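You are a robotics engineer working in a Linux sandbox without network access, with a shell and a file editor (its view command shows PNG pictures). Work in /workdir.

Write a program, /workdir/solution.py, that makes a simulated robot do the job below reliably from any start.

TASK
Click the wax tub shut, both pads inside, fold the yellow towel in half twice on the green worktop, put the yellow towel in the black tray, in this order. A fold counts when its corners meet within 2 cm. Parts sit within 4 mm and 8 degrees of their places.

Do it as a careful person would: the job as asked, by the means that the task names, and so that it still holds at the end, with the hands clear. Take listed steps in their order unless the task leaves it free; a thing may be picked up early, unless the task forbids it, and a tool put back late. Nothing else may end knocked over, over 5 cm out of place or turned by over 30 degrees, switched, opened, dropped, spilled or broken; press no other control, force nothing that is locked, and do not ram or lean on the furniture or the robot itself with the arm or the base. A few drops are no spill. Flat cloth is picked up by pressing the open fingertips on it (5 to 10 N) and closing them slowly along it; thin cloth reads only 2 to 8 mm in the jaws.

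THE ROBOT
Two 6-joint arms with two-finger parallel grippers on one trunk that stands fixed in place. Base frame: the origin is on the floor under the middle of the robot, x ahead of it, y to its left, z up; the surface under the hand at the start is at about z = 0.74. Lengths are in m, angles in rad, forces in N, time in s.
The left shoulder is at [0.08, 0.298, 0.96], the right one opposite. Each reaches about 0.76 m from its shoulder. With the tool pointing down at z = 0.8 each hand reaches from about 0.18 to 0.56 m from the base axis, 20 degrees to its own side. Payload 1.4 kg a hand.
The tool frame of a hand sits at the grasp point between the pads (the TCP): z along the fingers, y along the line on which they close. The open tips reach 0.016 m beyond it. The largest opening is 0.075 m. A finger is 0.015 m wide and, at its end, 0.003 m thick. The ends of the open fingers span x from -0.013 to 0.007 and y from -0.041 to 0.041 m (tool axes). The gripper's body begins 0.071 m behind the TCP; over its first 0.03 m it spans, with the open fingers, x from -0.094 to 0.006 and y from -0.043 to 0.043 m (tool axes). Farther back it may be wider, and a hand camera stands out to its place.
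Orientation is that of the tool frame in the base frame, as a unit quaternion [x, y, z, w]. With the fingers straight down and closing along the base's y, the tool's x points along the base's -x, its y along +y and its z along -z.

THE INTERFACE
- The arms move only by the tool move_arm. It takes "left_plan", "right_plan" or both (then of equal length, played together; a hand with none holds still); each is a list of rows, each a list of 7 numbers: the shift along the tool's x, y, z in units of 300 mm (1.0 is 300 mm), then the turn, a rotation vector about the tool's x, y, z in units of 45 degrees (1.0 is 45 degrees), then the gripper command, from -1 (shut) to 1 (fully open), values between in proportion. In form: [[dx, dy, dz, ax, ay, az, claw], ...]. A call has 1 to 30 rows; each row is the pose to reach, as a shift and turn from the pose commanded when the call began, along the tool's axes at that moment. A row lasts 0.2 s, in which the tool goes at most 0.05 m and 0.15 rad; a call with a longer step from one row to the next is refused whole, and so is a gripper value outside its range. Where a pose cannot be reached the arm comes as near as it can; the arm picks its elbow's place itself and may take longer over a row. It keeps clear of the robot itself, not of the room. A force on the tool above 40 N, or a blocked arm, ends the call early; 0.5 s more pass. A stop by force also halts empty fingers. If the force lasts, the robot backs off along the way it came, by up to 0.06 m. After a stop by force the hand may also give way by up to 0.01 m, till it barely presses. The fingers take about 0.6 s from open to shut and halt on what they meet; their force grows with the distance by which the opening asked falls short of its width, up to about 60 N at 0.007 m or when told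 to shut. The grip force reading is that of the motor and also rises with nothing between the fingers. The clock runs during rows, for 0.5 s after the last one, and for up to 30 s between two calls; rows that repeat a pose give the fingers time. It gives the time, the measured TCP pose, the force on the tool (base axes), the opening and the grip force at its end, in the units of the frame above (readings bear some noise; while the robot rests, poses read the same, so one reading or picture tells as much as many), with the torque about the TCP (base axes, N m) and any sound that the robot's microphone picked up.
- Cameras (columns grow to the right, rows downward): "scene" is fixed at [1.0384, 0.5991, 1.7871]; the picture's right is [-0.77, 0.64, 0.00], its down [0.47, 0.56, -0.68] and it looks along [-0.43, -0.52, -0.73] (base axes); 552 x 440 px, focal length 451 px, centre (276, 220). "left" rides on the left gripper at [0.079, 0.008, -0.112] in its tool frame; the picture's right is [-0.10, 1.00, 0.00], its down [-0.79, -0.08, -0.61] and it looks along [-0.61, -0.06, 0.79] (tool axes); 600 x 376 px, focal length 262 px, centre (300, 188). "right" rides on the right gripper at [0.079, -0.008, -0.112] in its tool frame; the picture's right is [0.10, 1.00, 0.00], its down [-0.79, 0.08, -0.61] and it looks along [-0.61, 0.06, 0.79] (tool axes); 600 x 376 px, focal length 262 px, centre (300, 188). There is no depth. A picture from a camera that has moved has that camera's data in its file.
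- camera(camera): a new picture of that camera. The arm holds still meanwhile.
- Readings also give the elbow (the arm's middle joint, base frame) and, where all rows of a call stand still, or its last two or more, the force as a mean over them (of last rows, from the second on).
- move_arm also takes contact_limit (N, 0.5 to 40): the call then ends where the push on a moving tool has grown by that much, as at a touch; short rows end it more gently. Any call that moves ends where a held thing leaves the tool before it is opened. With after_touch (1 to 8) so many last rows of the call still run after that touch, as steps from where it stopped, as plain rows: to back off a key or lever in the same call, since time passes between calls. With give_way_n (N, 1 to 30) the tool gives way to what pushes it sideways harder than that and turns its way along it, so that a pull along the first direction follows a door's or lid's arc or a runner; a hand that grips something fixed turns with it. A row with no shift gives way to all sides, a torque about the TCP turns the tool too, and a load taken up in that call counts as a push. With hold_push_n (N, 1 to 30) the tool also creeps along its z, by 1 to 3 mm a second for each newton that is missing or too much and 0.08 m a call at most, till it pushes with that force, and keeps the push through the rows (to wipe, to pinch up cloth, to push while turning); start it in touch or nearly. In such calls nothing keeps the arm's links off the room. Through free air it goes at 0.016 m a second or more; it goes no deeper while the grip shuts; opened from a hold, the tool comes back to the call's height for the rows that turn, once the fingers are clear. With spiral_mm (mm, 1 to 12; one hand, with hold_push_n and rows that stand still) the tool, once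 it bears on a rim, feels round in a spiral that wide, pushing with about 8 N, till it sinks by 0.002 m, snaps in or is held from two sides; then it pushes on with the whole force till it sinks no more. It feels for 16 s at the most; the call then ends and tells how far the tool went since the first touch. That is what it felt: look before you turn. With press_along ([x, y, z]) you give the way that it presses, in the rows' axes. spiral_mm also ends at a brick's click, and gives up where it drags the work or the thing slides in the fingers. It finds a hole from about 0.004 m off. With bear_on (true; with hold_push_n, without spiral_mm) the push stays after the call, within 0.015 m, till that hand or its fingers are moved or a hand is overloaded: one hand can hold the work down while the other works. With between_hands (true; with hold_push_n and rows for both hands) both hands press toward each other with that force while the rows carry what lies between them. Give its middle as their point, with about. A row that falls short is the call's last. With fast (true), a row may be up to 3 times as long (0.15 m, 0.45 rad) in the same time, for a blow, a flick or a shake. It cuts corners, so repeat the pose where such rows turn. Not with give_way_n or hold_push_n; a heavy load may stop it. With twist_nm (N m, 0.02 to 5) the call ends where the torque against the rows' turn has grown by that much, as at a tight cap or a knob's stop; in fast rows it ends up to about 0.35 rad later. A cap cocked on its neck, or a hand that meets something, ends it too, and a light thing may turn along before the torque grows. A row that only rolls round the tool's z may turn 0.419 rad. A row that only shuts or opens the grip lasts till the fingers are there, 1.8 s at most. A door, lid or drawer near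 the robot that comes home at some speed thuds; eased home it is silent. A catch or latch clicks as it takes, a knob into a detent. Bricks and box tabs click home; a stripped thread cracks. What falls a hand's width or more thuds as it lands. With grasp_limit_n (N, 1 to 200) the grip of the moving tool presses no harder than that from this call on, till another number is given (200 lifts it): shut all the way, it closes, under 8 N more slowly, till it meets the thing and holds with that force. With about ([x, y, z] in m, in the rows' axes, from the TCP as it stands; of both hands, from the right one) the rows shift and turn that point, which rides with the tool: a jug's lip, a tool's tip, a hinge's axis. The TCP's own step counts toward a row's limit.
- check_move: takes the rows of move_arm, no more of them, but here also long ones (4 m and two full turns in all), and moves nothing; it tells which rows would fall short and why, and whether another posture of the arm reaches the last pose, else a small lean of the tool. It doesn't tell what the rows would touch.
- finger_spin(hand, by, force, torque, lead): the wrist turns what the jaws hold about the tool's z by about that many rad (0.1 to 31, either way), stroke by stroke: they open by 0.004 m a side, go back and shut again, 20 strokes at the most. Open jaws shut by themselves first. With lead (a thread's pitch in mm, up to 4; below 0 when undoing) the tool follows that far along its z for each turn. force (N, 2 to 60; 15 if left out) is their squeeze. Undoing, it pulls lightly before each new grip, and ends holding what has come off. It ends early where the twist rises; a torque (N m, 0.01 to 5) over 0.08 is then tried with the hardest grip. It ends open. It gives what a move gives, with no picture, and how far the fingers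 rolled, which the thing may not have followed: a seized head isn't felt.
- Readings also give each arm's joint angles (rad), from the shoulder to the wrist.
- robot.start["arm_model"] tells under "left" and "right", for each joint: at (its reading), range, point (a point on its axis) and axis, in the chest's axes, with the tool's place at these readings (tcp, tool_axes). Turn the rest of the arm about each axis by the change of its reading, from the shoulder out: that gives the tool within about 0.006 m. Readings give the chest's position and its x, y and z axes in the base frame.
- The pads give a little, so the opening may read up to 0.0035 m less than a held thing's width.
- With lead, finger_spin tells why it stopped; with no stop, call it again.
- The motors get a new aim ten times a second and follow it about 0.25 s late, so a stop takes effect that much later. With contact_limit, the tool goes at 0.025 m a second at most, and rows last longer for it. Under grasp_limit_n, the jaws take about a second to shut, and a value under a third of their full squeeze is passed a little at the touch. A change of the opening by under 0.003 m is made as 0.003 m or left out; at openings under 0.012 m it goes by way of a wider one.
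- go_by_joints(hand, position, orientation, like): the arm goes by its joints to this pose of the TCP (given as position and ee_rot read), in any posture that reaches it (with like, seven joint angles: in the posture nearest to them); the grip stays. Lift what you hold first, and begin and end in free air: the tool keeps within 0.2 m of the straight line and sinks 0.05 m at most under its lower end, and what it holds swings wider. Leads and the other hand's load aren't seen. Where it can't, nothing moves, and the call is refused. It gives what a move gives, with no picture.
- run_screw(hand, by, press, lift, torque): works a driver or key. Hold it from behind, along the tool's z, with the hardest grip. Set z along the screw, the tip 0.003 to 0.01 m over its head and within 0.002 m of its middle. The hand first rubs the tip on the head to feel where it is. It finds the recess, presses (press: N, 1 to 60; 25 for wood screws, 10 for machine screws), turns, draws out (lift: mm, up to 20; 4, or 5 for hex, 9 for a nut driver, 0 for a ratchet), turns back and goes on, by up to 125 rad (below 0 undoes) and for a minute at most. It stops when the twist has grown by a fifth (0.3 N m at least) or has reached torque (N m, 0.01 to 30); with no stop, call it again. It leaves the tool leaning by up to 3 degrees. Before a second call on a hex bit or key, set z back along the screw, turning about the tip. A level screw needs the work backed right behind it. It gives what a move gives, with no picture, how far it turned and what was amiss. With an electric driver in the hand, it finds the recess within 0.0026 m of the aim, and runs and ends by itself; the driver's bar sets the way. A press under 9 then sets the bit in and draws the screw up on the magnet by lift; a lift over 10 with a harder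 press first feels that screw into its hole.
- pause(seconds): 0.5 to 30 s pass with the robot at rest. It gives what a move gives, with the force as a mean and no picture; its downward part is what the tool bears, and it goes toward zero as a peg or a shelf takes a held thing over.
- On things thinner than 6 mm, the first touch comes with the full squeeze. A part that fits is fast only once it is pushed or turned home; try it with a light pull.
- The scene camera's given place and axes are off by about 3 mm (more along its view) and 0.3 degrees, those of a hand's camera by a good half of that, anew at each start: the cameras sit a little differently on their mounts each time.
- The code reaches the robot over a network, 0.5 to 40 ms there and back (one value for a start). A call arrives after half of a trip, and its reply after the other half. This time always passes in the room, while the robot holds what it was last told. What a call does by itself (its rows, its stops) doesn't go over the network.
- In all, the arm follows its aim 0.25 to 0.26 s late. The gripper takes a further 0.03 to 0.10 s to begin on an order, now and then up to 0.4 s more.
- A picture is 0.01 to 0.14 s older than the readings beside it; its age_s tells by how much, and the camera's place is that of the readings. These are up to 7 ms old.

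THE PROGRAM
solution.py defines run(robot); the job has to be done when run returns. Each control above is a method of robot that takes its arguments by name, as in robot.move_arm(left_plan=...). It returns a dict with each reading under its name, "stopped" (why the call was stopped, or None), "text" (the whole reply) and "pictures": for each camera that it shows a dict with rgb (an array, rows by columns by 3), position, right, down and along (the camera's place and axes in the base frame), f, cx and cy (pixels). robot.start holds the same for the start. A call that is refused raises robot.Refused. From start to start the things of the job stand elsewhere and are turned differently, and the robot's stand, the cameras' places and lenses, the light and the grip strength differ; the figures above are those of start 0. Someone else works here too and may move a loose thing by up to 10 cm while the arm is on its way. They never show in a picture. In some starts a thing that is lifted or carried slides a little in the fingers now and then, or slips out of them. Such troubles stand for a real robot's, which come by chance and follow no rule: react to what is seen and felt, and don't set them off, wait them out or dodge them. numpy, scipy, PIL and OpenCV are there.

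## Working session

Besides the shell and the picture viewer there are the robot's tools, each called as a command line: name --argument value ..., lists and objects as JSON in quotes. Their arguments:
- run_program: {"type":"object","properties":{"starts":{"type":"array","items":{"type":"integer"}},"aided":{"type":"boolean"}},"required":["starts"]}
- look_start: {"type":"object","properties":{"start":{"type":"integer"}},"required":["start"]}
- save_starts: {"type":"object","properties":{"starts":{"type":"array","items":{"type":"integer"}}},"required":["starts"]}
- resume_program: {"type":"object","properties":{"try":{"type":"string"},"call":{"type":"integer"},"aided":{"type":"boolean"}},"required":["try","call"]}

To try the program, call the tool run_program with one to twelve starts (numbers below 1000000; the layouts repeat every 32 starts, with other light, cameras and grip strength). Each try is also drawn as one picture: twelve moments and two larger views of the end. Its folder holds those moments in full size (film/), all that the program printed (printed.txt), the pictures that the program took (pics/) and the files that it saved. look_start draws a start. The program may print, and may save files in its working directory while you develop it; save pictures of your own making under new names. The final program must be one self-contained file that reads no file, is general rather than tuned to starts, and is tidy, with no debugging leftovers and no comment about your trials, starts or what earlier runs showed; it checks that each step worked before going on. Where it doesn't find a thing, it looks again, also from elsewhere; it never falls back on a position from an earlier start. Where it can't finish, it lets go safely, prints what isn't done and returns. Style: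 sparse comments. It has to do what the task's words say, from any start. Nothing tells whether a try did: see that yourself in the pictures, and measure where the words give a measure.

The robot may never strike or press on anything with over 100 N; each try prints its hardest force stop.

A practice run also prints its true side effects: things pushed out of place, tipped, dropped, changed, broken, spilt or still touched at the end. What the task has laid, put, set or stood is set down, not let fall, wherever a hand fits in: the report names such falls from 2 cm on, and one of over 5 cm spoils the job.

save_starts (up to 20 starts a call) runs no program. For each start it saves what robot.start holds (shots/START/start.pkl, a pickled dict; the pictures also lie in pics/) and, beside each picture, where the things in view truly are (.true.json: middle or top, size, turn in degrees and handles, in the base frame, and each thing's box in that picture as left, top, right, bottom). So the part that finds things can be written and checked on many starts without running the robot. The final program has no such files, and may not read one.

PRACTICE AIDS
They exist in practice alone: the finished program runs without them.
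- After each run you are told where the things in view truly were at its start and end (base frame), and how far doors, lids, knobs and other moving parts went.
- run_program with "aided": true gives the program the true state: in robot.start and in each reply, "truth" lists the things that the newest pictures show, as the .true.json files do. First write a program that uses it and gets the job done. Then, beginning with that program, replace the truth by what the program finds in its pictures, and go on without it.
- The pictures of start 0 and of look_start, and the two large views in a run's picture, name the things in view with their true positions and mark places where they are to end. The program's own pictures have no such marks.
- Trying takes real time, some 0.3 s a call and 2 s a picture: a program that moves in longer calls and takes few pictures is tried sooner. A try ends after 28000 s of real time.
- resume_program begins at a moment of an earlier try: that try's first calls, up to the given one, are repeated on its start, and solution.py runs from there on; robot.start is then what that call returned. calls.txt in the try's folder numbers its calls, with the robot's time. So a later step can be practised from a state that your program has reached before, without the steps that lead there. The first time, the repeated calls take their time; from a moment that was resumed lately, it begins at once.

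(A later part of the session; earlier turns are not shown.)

View /workdir/runs/006_start2/film.png

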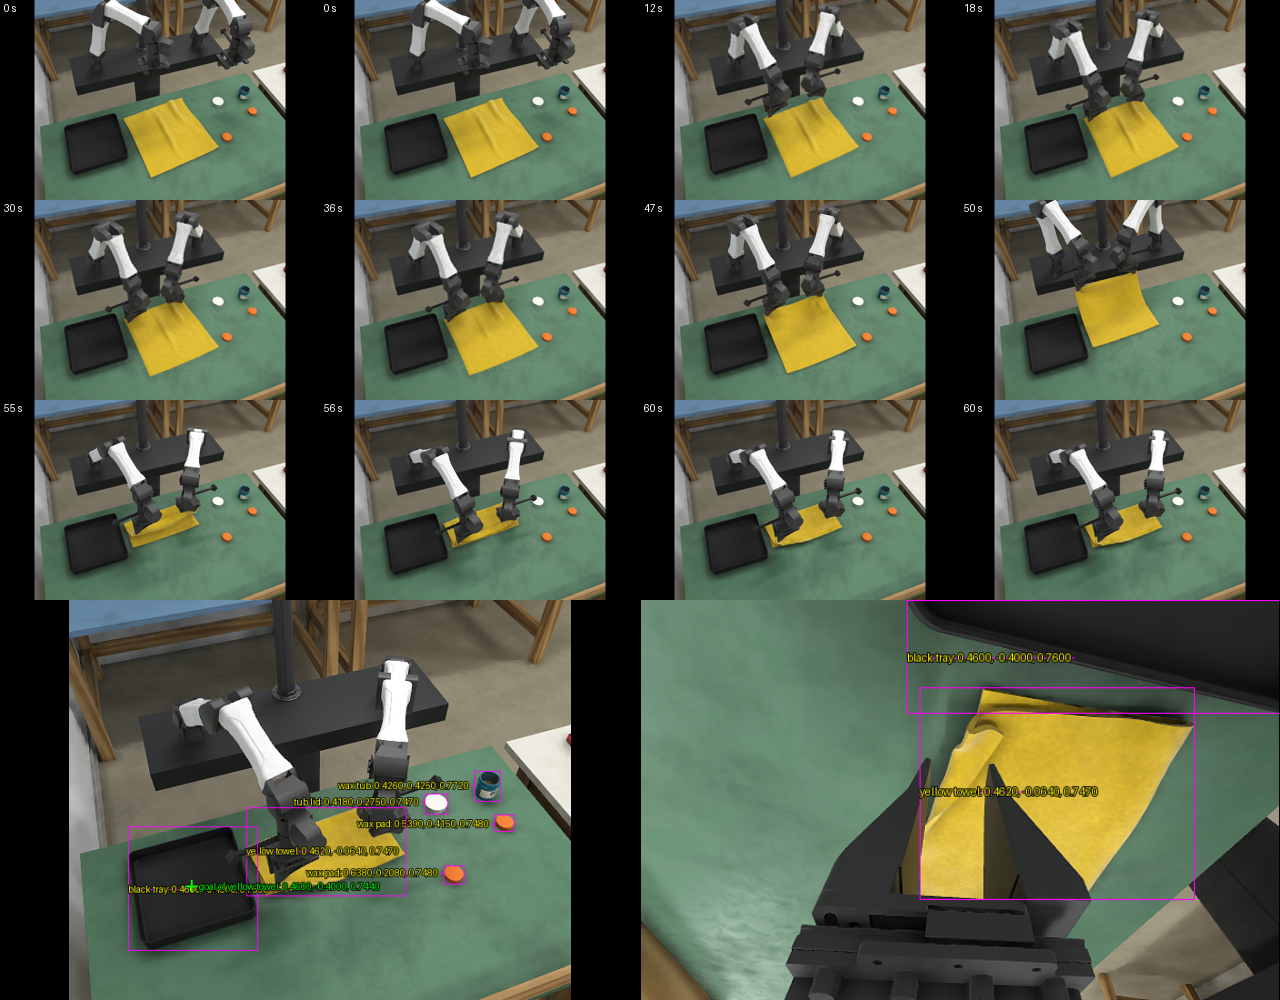

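```bash
cd /workdir && ls -R . | head -80 && cat mk.sh && cat src/a_core.py
```

```text
.:
__pycache__
dev
mk.sh
pics
runs
shots
solution.py
src
start0

./__pycache__:
solution.cpython-313.pyc

./dev:
a1.py
a2.py
a3.py
a4.py
a5.py
a6.py
a7.pkl
a7.py
a8.py
a9.py
base0.py
c0.py
dbg.py
e1.py
e2.py
e3.py
e4.py
e5.py
e6.py
e7.py
e8.py
e9.py
kin.py
lib.py
old_core.py
old_vision.py
rep.py
sheet.py
sheet0.png
sheet1.png
t1.py
t10.py
t11.py
t12.py
t2.py
t3.py
t4.py
t5.py
t6.py
t7.py
t8.py
t9.py
v.png
v2.png
vis0.py

./pics:

./runs:
003_start0
004_start2
004_start23
005_start2
006_start2
007_start2
007_start30
007_start9
008_start2
009_start0
010_start1
010_start14
010_start22
010_start28
010_start5
010_start9
#!/bin/sh
cd /workdir; cat src/a_core.py src/b_vision.py dev/dbg.py "$@" > solution.py; python3 -m py_compile solution.py; date
"""Put two wax pads in their tub, click its lid shut, fold the towel twice and lay it in the tray."""
import cv2
import numpy as np
from scipy.optimize import least_squares
from scipy.spatial.transform import Rotation

TABLE = 0.74
CLOTH = TABLE + 0.004
UP = np.array([0.0, 0.0, 1.0])
OPEN = 0.075
TIP = np.array([0.002, 0.0, 0.016])
JOINTS = [0, 1, 3, 4, 5, 6]
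# Per joint: the lag that friction causes, the play in the gears (rad) and the stiffness (N m / rad).
LAG = np.array([0.006, 0.022, 0.015, 0.011, 0.007, 0.009])
PLAY = np.array([0.0033, 0.0017, 0.0004, 0.0008, 0.0016, 0.0019])
STIFF = np.array([80.0, 80.0, 80.0, 40.0, 10.0, 10.0])
CARRY = TABLE + 0.105
RIM = 0.064
GRIP_HEIGHT = {"pad": 0.007, "lid": 0.0045}
SQUEEZE = {"pad": 25, "lid": 45}
# Round things as cylinders: radius, bottom, top.
SHAPES = {
    "pad": [(0.0225, 0.001, 0.016)],
    "lid": [(0.030, 0.0, 0.015)],
    "tub": [(0.027, 0.0, 0.064), (0.029, 0.049, 0.051)],
    "mouth": [(0.0247, RIM, RIM)],
}
KINDS = ("pad", "lid", "tub")


class Trouble(Exception):
    """The job can't be finished."""


    """A step failed and is worth another try."""


def rot(v):
    return Rotation.from_rotvec(v).as_matrix()


def rotvec(R):
    return Rotation.from_matrix(R).as_rotvec()


def norm(v):
    return float(np.linalg.norm(v))


def unit(v):
    return np.asarray(v, float) / max(norm(v), 1e-9)


def at(p, z):
    return np.array([p[0], p[1], z], float)


def heading(v):
    return float(np.arctan2(v[1], v[0]))


def way(angle):
    return np.array([np.cos(angle), np.sin(angle), 0.0])


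def facing(yaw, tilt=0.0, toward=None):
    """Fingers down, the camera looking along yaw; the fingers lean by tilt toward a heading."""
    lean = np.cross(way(yaw if toward is None else toward), UP)
    return rot(lean * tilt) @ rot(UP * yaw) @ np.diag([-1.0, 1.0, -1.0])


class Arm:
    """Kinematics of one arm; offsets and shift take the motors' readings to the hand's true pose."""

    def __init__(self, name, start):
        model = start["arm_model"][name]
        chest = np.array(start["chest position"])
        self.name = name
        self.side = 1 if name == "left" else -1
        self.zero = np.array(model["at"])[JOINTS]
        self.low, self.high = np.array(model["range"])[JOINTS].T
        self.low[2] = 0.38
        self.points = np.array(model["point"])[JOINTS] + chest
        self.axes = np.array([unit(model["axis"][j]) for j in JOINTS])
        self.tcp = np.array(model["tcp"]) + chest
        self.frame = Rotation.from_matrix(np.array(model["tool_axes"]).T).as_matrix()
        self.base = at(self.points[0], 0)
        self.offsets, self.shift = np.zeros(6), np.zeros(3)
        self.opening = OPEN
        self.q = self.zero
        self.update(start)
        self.sent = self.motor

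    def update(self, reply):
        q = np.array(reply[self.name + "_joint angles"])[JOINTS]
        p, _, J = self.chain(q)
        self.motor = q + np.linalg.pinv(J[:3]) @ (reply[self.name + "_position"] - p)
        self.q = np.clip(self.q, self.motor - PLAY, self.motor + PLAY)
        self.width = reply[self.name + "_grip_width"]
        self.force = np.array(reply.get(self.name + "_mean force", reply[self.name + "_contact_force"]))

    @property
    def p(self):
        return self.fk(self.q)[0]

    @property
    def R(self):
        return self.fk(self.q)[1]

    def chain(self, q):
        """The TCP's pose as the robot reckons it, and its Jacobian."""
        R, t = np.eye(3), np.zeros(3)
        points, axes = np.zeros((6, 3)), np.zeros((6, 3))
        for i, turn in enumerate(rot(self.axes * (q - self.zero)[:, None])):
            points[i], axes[i] = R @ self.points[i] + t, R @ self.axes[i]
            t = t + R @ (self.points[i] - turn @ self.points[i])
            R = R @ turn
        p = R @ self.tcp + t
        return p, R @ self.frame, np.vstack([np.cross(axes, p - points).T, axes.T])

    def fk(self, q):
        """The true pose of the point between the fingertips, and its Jacobian."""
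        p, R, J = self.chain(q + self.offsets)
        J[:3] += np.cross(J[3:].T, R @ TIP).T
        return p + R @ TIP + self.shift, R, J

    def ik(self, p, R, q):
        weight = np.array([1, 1, 1, 0.3, 0.3, 0.3])
        for _ in range(40):
            now_p, now_R, J = self.fk(q)
            error = np.r_[p - now_p, rotvec(R @ now_R.T)] * weight
            if norm(error) < 2e-5:
                break
            J = J * weight[:, None]
            step = J.T @ np.linalg.solve(J @ J.T + 2e-5 * np.eye(6), error)
            q = np.clip(q + step * min(1, 0.3 / max(np.abs(step).max(), 1e-9)), self.low, self.high)
        return q, norm(error)

    def bend(self, p, R, margin=0.08):
        """The elbow's angle at a pose; 0 if the pose is out of reach."""
        q, error = self.ik(p, R, np.array([-self.bearing(p), 0.7, 1.4, 0.8, 1.57, 0.0]))
        return q[2] * (error < 3e-4 and np.all(q > self.low + margin) and np.all(q < self.high - margin))

    def lag(self, q):
        """How far each joint trails its command; the shoulder's friction grows with its load."""
        lag = LAG + PLAY
        lag[1] += 0.045 * (norm(self.chain(q)[0][:2] - self.base[:2]) - 0.4)
        return lag

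    def bearing(self, p):
        return heading(np.asarray(p)[:2] - self.base[:2])


class Rig:
    """Moves the soft arms; commands lead each joint by its friction lag."""

    def __init__(self, robot):
        self.robot = robot
        self.left, self.right = Arm("left", robot.start), Arm("right", robot.start)
        self.arms = (self.left, self.right)
        self.scene_fix = np.zeros(6)
        self.reply = robot.start
        self.heard = ""

    def take(self, reply):
        self.reply = reply
        self.heard += reply["text"].lower()
        for arm in self.arms:
            arm.update(reply)

    def play(self, plans, **options):
        """plans: for each arm, rows of (joint angles, opening). Returns why it stopped early, if it did."""
        rows = {arm: [(arm.sent, arm.opening)] for arm in plans}
        for i in range(len(next(iter(plans.values())))):
            now = {arm: np.clip(plan[i][0], arm.low + 0.01, arm.high - 0.01) for arm, plan in plans.items()}
            ends = [(arm.chain(rows[arm][-1][0]), arm.chain(q)) for arm, q in now.items()]
            parts = 1 + int(max(max(norm(a[0] - b[0]) / 0.045, norm(rotvec(a[1].T @ b[1])) / 0.14) for a, b in ends))
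            for arm, q in now.items():
                rows[arm] += [(part, plans[arm][i][1]) for part in np.linspace(rows[arm][-1][0], q, parts + 1)[1:]]
        for first in range(1, len(next(iter(rows.values()))), 30):
            call = {}
            for arm in rows:
                p0, R0, _ = arm.chain(arm.sent)
                call[arm.name + "_plan"] = []
                for q, opening in rows[arm][first:first + 30]:
                    p, R, _ = arm.chain(q)
                    row = np.r_[R0.T @ (p - p0) / 0.3, rotvec(R0.T @ R) / (np.pi / 4), np.clip(2 * opening / OPEN - 1, -1, 1)]
                    call[arm.name + "_plan"].append(row.tolist())
            self.take(self.robot.move_arm(**call, **options))
            stop = self.reply["stopped"] or ("out of reach" if "out of reach" in self.reply["text"] else None)
            for arm in rows:
                arm.sent, arm.opening = rows[arm][first:first + 30][-1]
            if stop:
                for arm in rows:
                    arm.sent, arm.opening = arm.motor, rows[arm][first][1]
                return stop
        return None

    def move(self, paths, step=0.03, hold=1, opening=None, **options):
        """paths: for each arm, the same number of (fingertip position, orientation) waypoints."""
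        poses = {arm: [] for arm in paths}
        last = {arm: (arm.p, arm.R) for arm in paths}
        for i in range(len(next(iter(paths.values())))):
            turns = {arm: rotvec(last[arm][1].T @ paths[arm][i][1]) for arm in paths}
            parts = 1 + int(max(max(norm(paths[a][i][0] - last[a][0]) / step, norm(turns[a]) / min(0.13, 6 * step))
                                for a in paths))
            for arm in paths:
                p0, R0 = last[arm]
                for t in np.arange(1, parts + 1) / parts:
                    poses[arm].append((p0 + (paths[arm][i][0] - p0) * t, R0 @ rot(turns[arm] * t)))
                last[arm] = paths[arm][i]
        plans = {}
        for arm in paths:
            q, reached, lead, plan = arm.q, arm.q, np.zeros(6), []
            for p, R in poses[arm]:
                q = arm.ik(p, R, q)[0]
                moved = np.abs(q - reached) > 0.003
                lead = np.where(moved, np.sign(q - reached), lead)
                reached = np.where(moved, q, reached)
                plan.append((q + lead * arm.lag(q), arm.opening if opening is None else opening))
            plans[arm] = plan + plan[-1:] * hold
        return self.play(plans, **options)

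    def creep(self, aims):
        """Eases the joints' commands over to these angles."""
        rows = 2 + int(max(np.max(np.abs(aim - arm.motor) - arm.lag(arm.q)) for arm, aim in aims.items()).clip(0) / 0.01)
        plans = {}
        for arm, aim in aims.items():
            taut = arm.motor + np.clip(aim - arm.motor, -0.7 * arm.lag(arm.q), 0.7 * arm.lag(arm.q))
            plans[arm] = [(q, arm.opening) for q in np.linspace(taut, aim, rows)]
        return self.play(plans)

    def settle(self, goals, across=0.001, height=0.002, tries=6):
        """Creeps up on fingertip positions: the shoulder sets the height, the wrist the rest; the elbow is too jerky."""
        last = {arm: np.zeros(6) for arm in goals}
        for _ in range(tries):
            aims = {}
            for arm, goal in goals.items():
                p, _, J = arm.fk(arm.q)
                error, step = goal - p, np.zeros(6)
                if abs(error[2]) > height:
                    step[[1, 3, 4]] = np.linalg.lstsq(J[:3, [1, 3, 4]], error, rcond=0.02)[0]
                elif norm(error[:2]) > across:
                    step[3:5] = np.linalg.lstsq(J[:2, 3:5], error[:2], rcond=0.02)[0]
                step = np.clip(step, -0.08, 0.08) * (np.abs(step) > 0.002)
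                if step.any():
                    fresh = arm.q + step + np.sign(step) * arm.lag(arm.q) * np.where(step * last[arm] < 0, 0.75, 0.9)
                    further = arm.sent + np.sign(step) * np.clip(np.abs(step), 0.0035, 0.012)
                    aims[arm] = np.where(step == 0, arm.motor, np.where(step * last[arm] > 0, further, fresh))
                last[arm] = step
            if not aims or self.creep(aims):
                break

    def allows(self, arm, poses):
        """Whether the arm gets to these poses, one after another, clear of the robot itself."""
        if not all(arm.bend(p, R) for p, R in poses):
            return False
        if min(p[0] for p, _ in poses) > 0.3:
            return True
        p0, R0, _ = arm.chain(arm.sent)
        q, rows = arm.q, []
        for p, R in poses:
            q = arm.ik(p - [0.008, 0, 0], R, q)[0]
            p, R, _ = arm.chain(q)
            rows.append(np.r_[R0.T @ (p - p0) / 0.3, rotvec(R0.T @ R) / (np.pi / 4), 1].tolist())
        return "fall short" not in self.robot.check_move(**{arm.name + "_plan": rows})["text"]

    def bearing_on(self, arm, force):
        """Joint commands that make the fingertips push with this force where they stand."""
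        give = arm.fk(arm.q)[2][:3].T @ force / STIFF
        return arm.motor + give + np.clip(give, -LAG, LAG)

    def grip(self, arms, opening, rows=3, **options):
        return self.play({arm: [(arm.motor, w) for w in np.linspace(arm.opening, opening, rows + 1)[1:]] + [(arm.motor, opening)]
                          for arm in arms}, **options)

    def look(self, arm=None):
        picture = self.robot.camera(camera=arm.name if arm else "scene")["pictures"]
        return View(picture[arm.name if arm else "scene"], arm, self.scene_fix)
```

```bash
cd /workdir && cat src/b_vision.py src/e_survey.py dev/dbg.py dev/e7.py
```

```text
def chroma(rgb):
    f = np.log(np.maximum(rgb, 0) + 8.0)
    return np.stack([f[..., 0] - f[..., 1], f[..., 2] - f[..., 1], f[..., 1]], -1)


def is_colour(kind, tone):
    """tone: log red/green, log blue/green and log brightness, each less that of the worktop."""
    r, b, light = tone[..., 0], tone[..., 1], tone[..., 2]
    if kind == "green":
        return (np.abs(r) < 0.16) & (np.abs(b) < 0.14)
    if kind == "pad":
        return (r > 0.64) & (b < 0.05)
    if kind == "towel":
        return (r > 0.22) & (r < 0.64) & (b < -0.15) & (light > -0.7)
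    if kind == "lid":
        return (r > 0.14) & (r < 0.5) & (b > 0.02) & (b < 0.35) & (light > -0.65)
    if kind == "white":
        return is_colour("lid", tone) & (light > 0.15)
    if kind == "tub":
        return (b - r > 0.42) & (b > 0.15)
    return (r > 0.1) & (r < 0.6) & (b > 0.03) & (light < -0.65)


class View:
    """One picture, with its camera's corrected pose."""

    def __init__(self, picture, arm=None, scene_fix=np.zeros(6)):
        self.rgb = picture["rgb"].astype(np.float32)
        self.f, self.centre = picture["f"], np.array([picture["cx"], picture["cy"]]) - 0.5
        self.arm = arm
        p = np.array(picture["position"], float)
        R = Rotation.from_matrix(np.c_[picture["right"], picture["down"], picture["along"]]).as_matrix()
        if arm:
            hand_p, hand_R, _ = arm.chain(arm.motor)
            self.q, p, R = arm.q, hand_R.T @ (p - hand_p) - TIP, hand_R.T @ R
        self.mount = (p, R)
        self.aim(scene_fix)
        tone = chroma(cv2.GaussianBlur(self.rgb, (0, 0), 0.8))
        greenish = tone[(tone[..., 0] < -0.08) & (tone[..., 1] < -0.05) & (tone[..., 2] > 3.9)]
        self.green = np.median(greenish, 0) if len(greenish) > 300 else np.array([-0.3, -0.2, 4.8])
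        self.tone = tone - self.green

    def aim(self, scene_fix):
        p, R = self.mount
        if self.arm:
            hand_p, hand_R, _ = self.arm.fk(self.q)
            self.p, self.R = hand_p + hand_R @ p, hand_R @ R
        else:
            self.p, self.R = p + scene_fix[:3], rot(scene_fix[3:]) @ R

    def pixel(self, points):
        d = (np.asarray(points) - self.p) @ self.R
        return self.centre + self.f * d[..., :2] / np.maximum(d[..., 2:], 1e-3)

    def ray(self, pixels):
        d = (np.asarray(pixels, float) - self.centre) / self.f
        return np.concatenate([d, np.ones_like(d[..., :1])], -1) @ self.R.T

    def place(self, pixels, z):
        d = self.ray(pixels)
        return self.p + d * (z - self.p[2]) / np.minimum(d[..., 2:], -1e-3)

    def mask(self, kind):
        return is_colour(kind, self.tone).astype(np.uint8)

    def towel_mask(self):
        """Yellow patches within the arms' range; wood is redder and darker."""
        mask = cv2.morphologyEx(self.mask("towel"), cv2.MORPH_OPEN, np.ones((3, 3), np.uint8))
        count, labels, stats, middles = cv2.connectedComponentsWithStats(mask)
        keep = np.zeros(count, np.uint8)
        for i in range(1, count):
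            if stats[i, cv2.CC_STAT_AREA] > 200:
                x, y, _ = self.place(middles[i], TABLE)
                r, b, light = np.median(self.tone[labels == i], 0)
                keep[i] = 0.1 < x < 0.8 and abs(y) < 0.65 and b < -0.27 and light > -0.25 and r < 0.58
        return keep[labels]

    def edges(self, pixels, normals, reach, accept):
        """The strongest colour step along each normal whose two sides pass accept(inner, outer)."""
        t = np.arange(-reach - 3, reach + 3.01, 0.5)
        side = np.c_[-normals[:, 1], normals[:, 0]]
        profile = 0
        for k in (-1, 0, 1):
            uv = (pixels[:, None] + t[None, :, None] * normals[:, None] + k * side[:, None]).astype(np.float32)
            profile = profile + cv2.remap(self.rgb, uv[..., 0], uv[..., 1], cv2.INTER_LINEAR,
                                          borderMode=cv2.BORDER_REPLICATE) / 3
        m = np.arange(6, len(t) - 6)
        inner = (profile[:, m - 3] + profile[:, m - 4] + profile[:, m - 5]) / 3
        outer = (profile[:, m + 3] + profile[:, m + 4] + profile[:, m + 5]) / 3
        size = np.linalg.norm(outer - inner, axis=2) + 1e-6
        change = (outer - inner) / size[..., None]
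        strength = ((profile[:, m + 1] - profile[:, m - 1]) * change).sum(2)
        strength *= accept(chroma(inner) - self.green, chroma(outer) - self.green)
        i, k = np.arange(len(pixels)), strength.argmax(1)
        around = profile[i[:, None], m[k][:, None] + np.arange(-4, 5)] - inner[i, k][:, None]
        share = np.clip((around * change[i, k][:, None]).sum(2) / size[i, k][:, None], 0, 1)
        found = pixels + (t[m[k]] + 0.5 * (4.5 - share.sum(1)))[:, None] * normals
        inside = np.all((found > 3) & (found < np.array(self.rgb.shape[1::-1]) - 4), axis=1)
        return found, (strength[i, k] > 2) & inside

    def border(self, mask, accept, reach=2):
        """Sub-pixel points on a mask's outline, and their outward normals."""
        lines = [c[:, 0] for c in cv2.findContours(mask, cv2.RETR_EXTERNAL, cv2.CHAIN_APPROX_NONE)[0]]
        if not lines:
            return np.zeros((0, 2)), np.zeros((0, 2))
        along = np.vstack([np.roll(c, -3, 0) - np.roll(c, 3, 0) for c in lines]).astype(float)
        normals = np.c_[-along[:, 1], along[:, 0]] / np.maximum(np.linalg.norm(along, axis=1), 1e-6)[:, None]
        found, good = self.edges(np.vstack(lines).astype(float), normals, reach, accept)
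        return found[good], normals[good]

    def towel_border(self, z=CLOTH):
        """Places where the towel meets the worktop, and their outward normals."""
        found, normals = self.border(self.towel_mask(), lambda a, b: is_colour("towel", a) & is_colour("green", b))
        places = self.place(found, z)
        out = np.cross(self.place(found + np.c_[-normals[:, 1], normals[:, 0]], z) - places, UP)
        out *= np.sign((out * (self.place(found + normals, z) - places)).sum(1))[:, None]
        return places, out / np.maximum(np.linalg.norm(out, axis=1), 1e-9)[:, None]


def fit_line(points, normal, scale):
    """Robust line n . p = d through points, starting from a normal."""
    d = np.median(points @ normal)
    for width in (4, 3, 2, 1, 1):
        weight = 1 / (1 + ((points @ normal - d) / (scale * width)) ** 2) ** 2
        middle = np.average(points, 0, weight)
        spread = ((points - middle) * weight[:, None]).T @ (points - middle)
        best = np.linalg.eigh(spread[:2, :2])[1][:, 0]
        normal = at(best * np.sign(best @ normal[:2]), 0)
        d = middle @ normal
    return normal, d


def find_corner(border, guess, normals, span=0.07, slack=0.025):
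    """The corner near guess whose two edges face along normals; also the edges' true normals."""
    places, out = border
    for _ in range(2):
        lines = []
        for n, other in (normals, normals[::-1]):
            offset = places - guess
            near = (out @ n > 0.85) & (np.abs(offset @ n) < slack) & (offset @ other < slack) & (offset @ other > -span)
            if near.sum() < 6 or np.ptp(places[near] @ other) < 0.012:
                return None
            lines.append(fit_line(places[near], n, 0.001))
        normals = [line[0] for line in lines]
        if abs(normals[0] @ normals[1]) > 0.5:
            return None
        guess = at(np.linalg.solve(np.array(normals)[:, :2], [line[1] for line in lines]), places[0, 2])
        slack = 0.008
    return guess, normals


def towel_corners(view, z=CLOTH):
    """Near left, near right, far right and far left corner."""
    border = view.towel_border(z)
    places = border[0]
    places = places[(places[:, 0] > 0.1) & (places[:, 0] < 1.0) & (np.abs(places[:, 1]) < 0.7)]
    if len(places) < 60:
        return None
    middle, size, angle = cv2.minAreaRect((places[:, :2] * 1000).astype(np.float32))
    box = np.c_[cv2.boxPoints((middle, size, angle)) / 1000, np.full(4, z)]
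    yaw = (np.radians(angle) + np.pi / 4) % (np.pi / 2) - np.pi / 4
    ahead, left = way(yaw), way(yaw + np.pi / 2)
    corners = []
    for a, b in ((-ahead, left), (-ahead, -left), (ahead, -left), (ahead, left)):
        guess = box[np.argmax(box @ (a + b))]
        found = find_corner(border, guess, [a, b], span=0.12)
        corners.append(found[0] if found else guess)
    return np.array(corners)



def gaps(kind, foot, frame, origin, rays):
    """By how much each ray misses a round thing; zero on its silhouette."""
    o, d = (origin - foot) @ frame, rays @ frame
    slope = d[..., :2] / np.minimum(d[..., 2:], -1e-3)
    nearest = o[2] - (slope @ o[:2]) / np.maximum((slope ** 2).sum(-1), 1e-9)
    return np.min([np.linalg.norm(o[:2] + slope * (np.clip(nearest, low, high) - o[2])[..., None], axis=-1) - radius
                   for radius, low, high in SHAPES[kind]], axis=0)


def silhouette(view, kind, foot, frame=np.eye(3)):
    mask = np.zeros(view.rgb.shape[:2], np.uint8)
    ring = np.array([way(a) for a in np.linspace(0, 2 * np.pi, 48)])
    for radius, low, high in SHAPES[kind]:
        points = foot + np.vstack([ring * radius + UP * low, ring * radius + UP * high]) @ frame.T
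        if np.all((points - view.p) @ view.R[:, 2] > 0.03):
            cv2.fillConvexPoly(mask, cv2.convexHull((view.pixel(points) * 16).astype(np.int32)), 1, shift=4)
    return mask


def fit_round(view, kind, foot, frame=np.eye(3), height=1e-4, reach=8, close=False):
    """Fits a round thing's foot, whose height may be off by so much. Returns it and the share of its outline seen."""
    def accept(inner, outer):
        if kind == "mouth":
            return (outer[..., 1] - outer[..., 0] > 0.4) & (inner[..., 1] - inner[..., 0] < outer[..., 1] - outer[..., 0] - 0.15)
        ground = is_colour("green", outer) | is_colour("towel", outer)
        if kind == "tub" and not close:
            return ground & ~is_colour("green", inner) & ~is_colour("towel", inner) & ~is_colour("pad", inner)
        if kind != "tub" and close:
            ground = (~is_colour(kind, outer) | (outer[..., 2] < inner[..., 2] - 0.2)) & ~is_colour("dark", outer)
        return ground & is_colour(kind, inner)

    guess, share = foot, 0.0
    for reach in (reach, reach // 2, 2):
        mask = silhouette(view, kind, foot, frame)
        rays = view.ray(view.border(mask, accept, reach)[0])
        if len(rays) < 12:
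            return foot, 0.0
        pixel = norm(foot - view.p) / view.f

        def misfit(x):
            return np.r_[gaps(kind, x, frame, view.p, rays) / pixel, (x - guess) @ frame[:, 2] / height]

        fit = least_squares(misfit, foot, loss=robust(len(rays), reach / 4), x_scale=1e-3)
        foot = fit.x
        share = (np.abs(fit.fun[:-1]) < 1.2).sum() / (3.2 * np.sqrt(mask.sum()))
    return foot, share


def robust(count, scale):
    """Cauchy loss on the first count residuals, squares on the rest."""
    def loss(z):
        k = np.where(np.arange(len(z)) < count, 1 / scale ** 2, 1e-9)
        return np.array([np.log1p(k * z) / k, 1 / (1 + k * z), -k / (1 + k * z) ** 2])
    return loss


def find_round(view, kind):
    """The feet of all such things that stand in plain view, the clearest first."""
    mask = cv2.morphologyEx(view.mask("white" if kind == "lid" else kind), cv2.MORPH_OPEN, np.ones((2, 2), np.uint8))
    if kind == "tub":
        mask = cv2.morphologyEx(mask, cv2.MORPH_CLOSE, np.ones((5, 5), np.uint8))
    stats, middles = cv2.connectedComponentsWithStats(mask)[2:]
    found = []
    for i in 1 + np.flatnonzero(stats[1:, cv2.CC_STAT_AREA] > 15):
        foot = at(view.place(middles[i], TABLE + 0.6 * SHAPES[kind][0][2]), TABLE)
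        if not (0.1 < foot[0] < 1.0 and abs(foot[1]) < 0.75):
            continue
        area = silhouette(view, kind, foot).sum()
        if (0.06 if kind == "tub" else 0.25) * area < stats[i, cv2.CC_STAT_AREA] < 2.3 * area:
            foot, share = fit_round(view, kind, foot, reach=int(np.clip(0.35 * np.sqrt(area), 4, 24)))
            found.append((share, foot))
    feet = []
    for share, foot in sorted(found, key=lambda item: -item[0]):
        if share > 0.35 and all(norm(foot - other) > 0.035 for other in feet):
            feet.append(foot)
    return feet


def filling(view, tub):
    """The height of the topmost pad's face in the open tub (0 without one), and how well a level pad fits the view."""
    v, u = np.nonzero(silhouette(view, "mouth", tub))
    orange = view.mask("pad")[v, u] > 0
    fits = [(1 - orange.mean(), 0.0)]
    for z in np.arange(0.037, 0.071, 0.002):
        places = view.place(np.c_[u, v], tub[2] + z)[:, :2] - tub[:2]
        for shift in [np.zeros(2)] + [0.0017 * way(a)[:2] for a in np.arange(8) * np.pi / 4]:
            fits.append((np.mean((np.linalg.norm(places - shift, axis=1) < 0.0228) == orange), z))
    return max(fits)[::-1]


def calibrate(rig, views, corners):
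    """Fits the arms' joint offsets and the scene camera's pose so that all views agree on where things lie."""
    spread = np.array([0.007, 0.007, 0.009, 0.06, 0.03, 0.03, 0.0025, 0.0025, 0.0025])
    marks = [("corner", corner) for corner in corners]
    marks += [(kind, foot) for kind in KINDS for foot in find_round(views[0], kind)]
    prior = np.r_[spread, spread, [0.004] * 3, [0.006] * 3, np.full(2 * len(marks), 0.1)]
    upright = np.array([0.0, 0.25, 1.6, 1.3, 1.57, 0.0])

    def apply(x):
        for arm, part in zip(rig.arms, (x[:9], x[9:18])):
            arm.offsets = part[:6]
            arm.shift = part[6:] + arm.chain(upright)[0] - arm.chain(upright + part[:6])[0]
        rig.scene_fix = x[18:24]
        for view in views:
            view.aim(rig.scene_fix)
        return np.array([place for _, place in marks]) + np.c_[x[24:].reshape(-1, 2), np.zeros(len(marks))]

    def misfit(x):
        places = apply(x)
        return np.concatenate([(view.pixel(places[i]) - pixel) * weight for view, i, pixel, weight in seen] + [x / prior])

    x = np.zeros(len(prior))
    for slack in (0.06, 0.02, 0.012):
        places, seen = apply(x), []
        ahead, left = unit(places[3] - places[0]), unit(places[0] - places[1])
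        for view in views:
            border = view.towel_border()
            for i, normals in enumerate(([-ahead, left], [-ahead, -left], [ahead, -left], [ahead, left])):
                found = find_corner(border, places[i], normals, 0.06 + slack, slack)
                if found:
                    blur = np.hypot(0.5, 0.002 * view.f / norm(found[0] - view.p))
                    seen.append((view, i, view.pixel(found[0]), 1 / blur))
            for kind in KINDS if slack < 0.05 else ():
                for foot in find_round(view, kind):
                    seen += [(view, i, view.pixel(foot), 1.5) for i in range(4, len(marks))
                             if marks[i][0] == kind and norm(foot - places[i]) < slack]
        x = least_squares(misfit, x, loss=robust(2 * len(seen), slack * 150), x_scale=prior, max_nfev=15).x
    errors = np.linalg.norm(misfit(x)[:2 * len(seen)].reshape(-1, 2), axis=1)
    return [sum(view.arm is arm and error < 2.5 for (view, *_), error in zip(seen, errors)) for arm in rig.arms], apply(x)


def survey(rig):
    """Views the worktop from several poses of each hand and calibrates the arms. Returns the round things."""
    pictures = rig.robot.start["pictures"]
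    scene = View(pictures["scene"])
    corners = towel_corners(scene)
    views = [scene] + [View(pictures[arm.name], arm) for arm in rig.arms]
    for ahead, aside, z, turn in ((0.02, 0.0, 0.97, 0.4), (0.1, 0.03, 0.9, 1.4), (0.0, 0.03, 0.87, -0.1)):
        goals = {}
        for arm, corner in zip(rig.arms, corners):
            p, R = at(corner + [ahead, arm.side * aside, 0], z), facing(-arm.side * turn)
            p[0] = max(p[0], 0.28)
            while not arm.bend(p, R) and p[0] > 0.28:
                p = p + 0.02 * unit(at(arm.base - p, 0))
            goals[arm] = [(p, R)]
        rig.move(goals, step=0.04, hold=2, opening=0.0)
        views += [rig.look(arm) for arm in rig.arms]
    counts, places = calibrate(rig, views, corners)
    debug('calibrated', counts, [np.degrees(a.offsets).round(1) for a in rig.arms], mm(places[:4, :2]).tolist())
    return views


import pickle, time
np.set_printoptions(precision=4, suppress=True, linewidth=200)
LOG = []
RIG = []
def mm(v): return np.round(np.asarray(v) * 1000, 1)
def debug(*a):
    with open('debug.txt', 'a') as f: print('%6.1f' % (RIG[0].reply['clock'] if RIG else 0), *a, file=f)
_take, _look, _play = Rig.take, Rig.look, Rig.play
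def take(self, reply):
    RIG[:] = [self]
    _take(self, reply)
    self.truth = reply.get('truth')
    LOG.append(('move', {k: v for k, v in reply.items() if k != 'pictures'}))
    if reply['stopped']: debug('STOP', reply['stopped'])
    extra = [l for l in reply['text'].split('\n') if not l.startswith(('left_', 'right_', 'clock', 'chest', 'left joints', 'right joints', 'stopped'))]
    if extra: debug('TEXT', extra)
def play(self, plans, **o):
    q0 = {a.name: a.motor for a in plans}
    r = _play(self, plans, **o)
    LOG.append(('play', {a.name: dict(q0=q0[a.name], cmd=np.array([x[0] for x in p]), q=a.motor, force=a.force) for a, p in plans.items()}, r))
    return r
def look(self, arm=None):
    name = arm.name if arm else 'scene'
    r = self.robot.camera(camera=name)
    self.truth = r.get('truth')
    v = View(r['pictures'][name], arm, self.scene_fix)
    LOG.append(('pic', name, r['pictures'][name], dict(p=v.p, R=v.R, hand=arm and (arm.p, arm.R, arm.width), fix=[(a.offsets, a.shift) for a in self.arms], scene_fix=self.scene_fix), r.get('truth'), self.reply['clock']))
    return v
Rig.take, Rig.look, Rig.play = take, look, play
def truth(rig, name):
    return [t for t in getattr(rig, 'truth', None) or [] if t['name'] == name]
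def true_foot(rig, kind, near):
    T = truth(rig, {'pad': 'wax pad', 'tub': 'wax tub', 'lid': 'tub lid'}[kind])
    if not T: return ''
    t = min(T, key=lambda t: norm(np.array(t['centre']) - near))
    return 'TRUE %s tilt %s' % (mm([*t['centre'][:2], t['foot_top_z'][0]]), t['tilt'])
def show(rig, tag='', arms=None):
    s = tag
    for a in arms or rig.arms[:1]:
        s += ' | %s tip %s F %s w %.1f g %.0f' % (a.name[0], mm(a.p), a.force.round(1), a.width * 1000, rig.reply[a.name + '_grip_force'])
    debug(s)
def tw(rig, tag=''):
    t = truth(rig, 'yellow towel')
    if t:
        C = np.array(t[0]['own_corners']); debug('   TOWEL', tag, (C * 1000).round().astype(int).tolist(), t[0]['top_z'], t[0]['lies_open']); return C
def save():
    pickle.dump(LOG, open('log.pkl', 'wb'))
def run(robot):
    rig = Rig(robot)
    try:
        views = survey(rig); tw(rig)
        tub = Tub(rig)
        for v in views:
            if v.arm is not rig.right: tub.note(v, KINDS[::-1])
        debug(tub.things)
        rig.move({rig.right: [(np.array([0.3, -0.3, 0.9]), facing(0))]})
        tub.close()
    finally:
        save()
```

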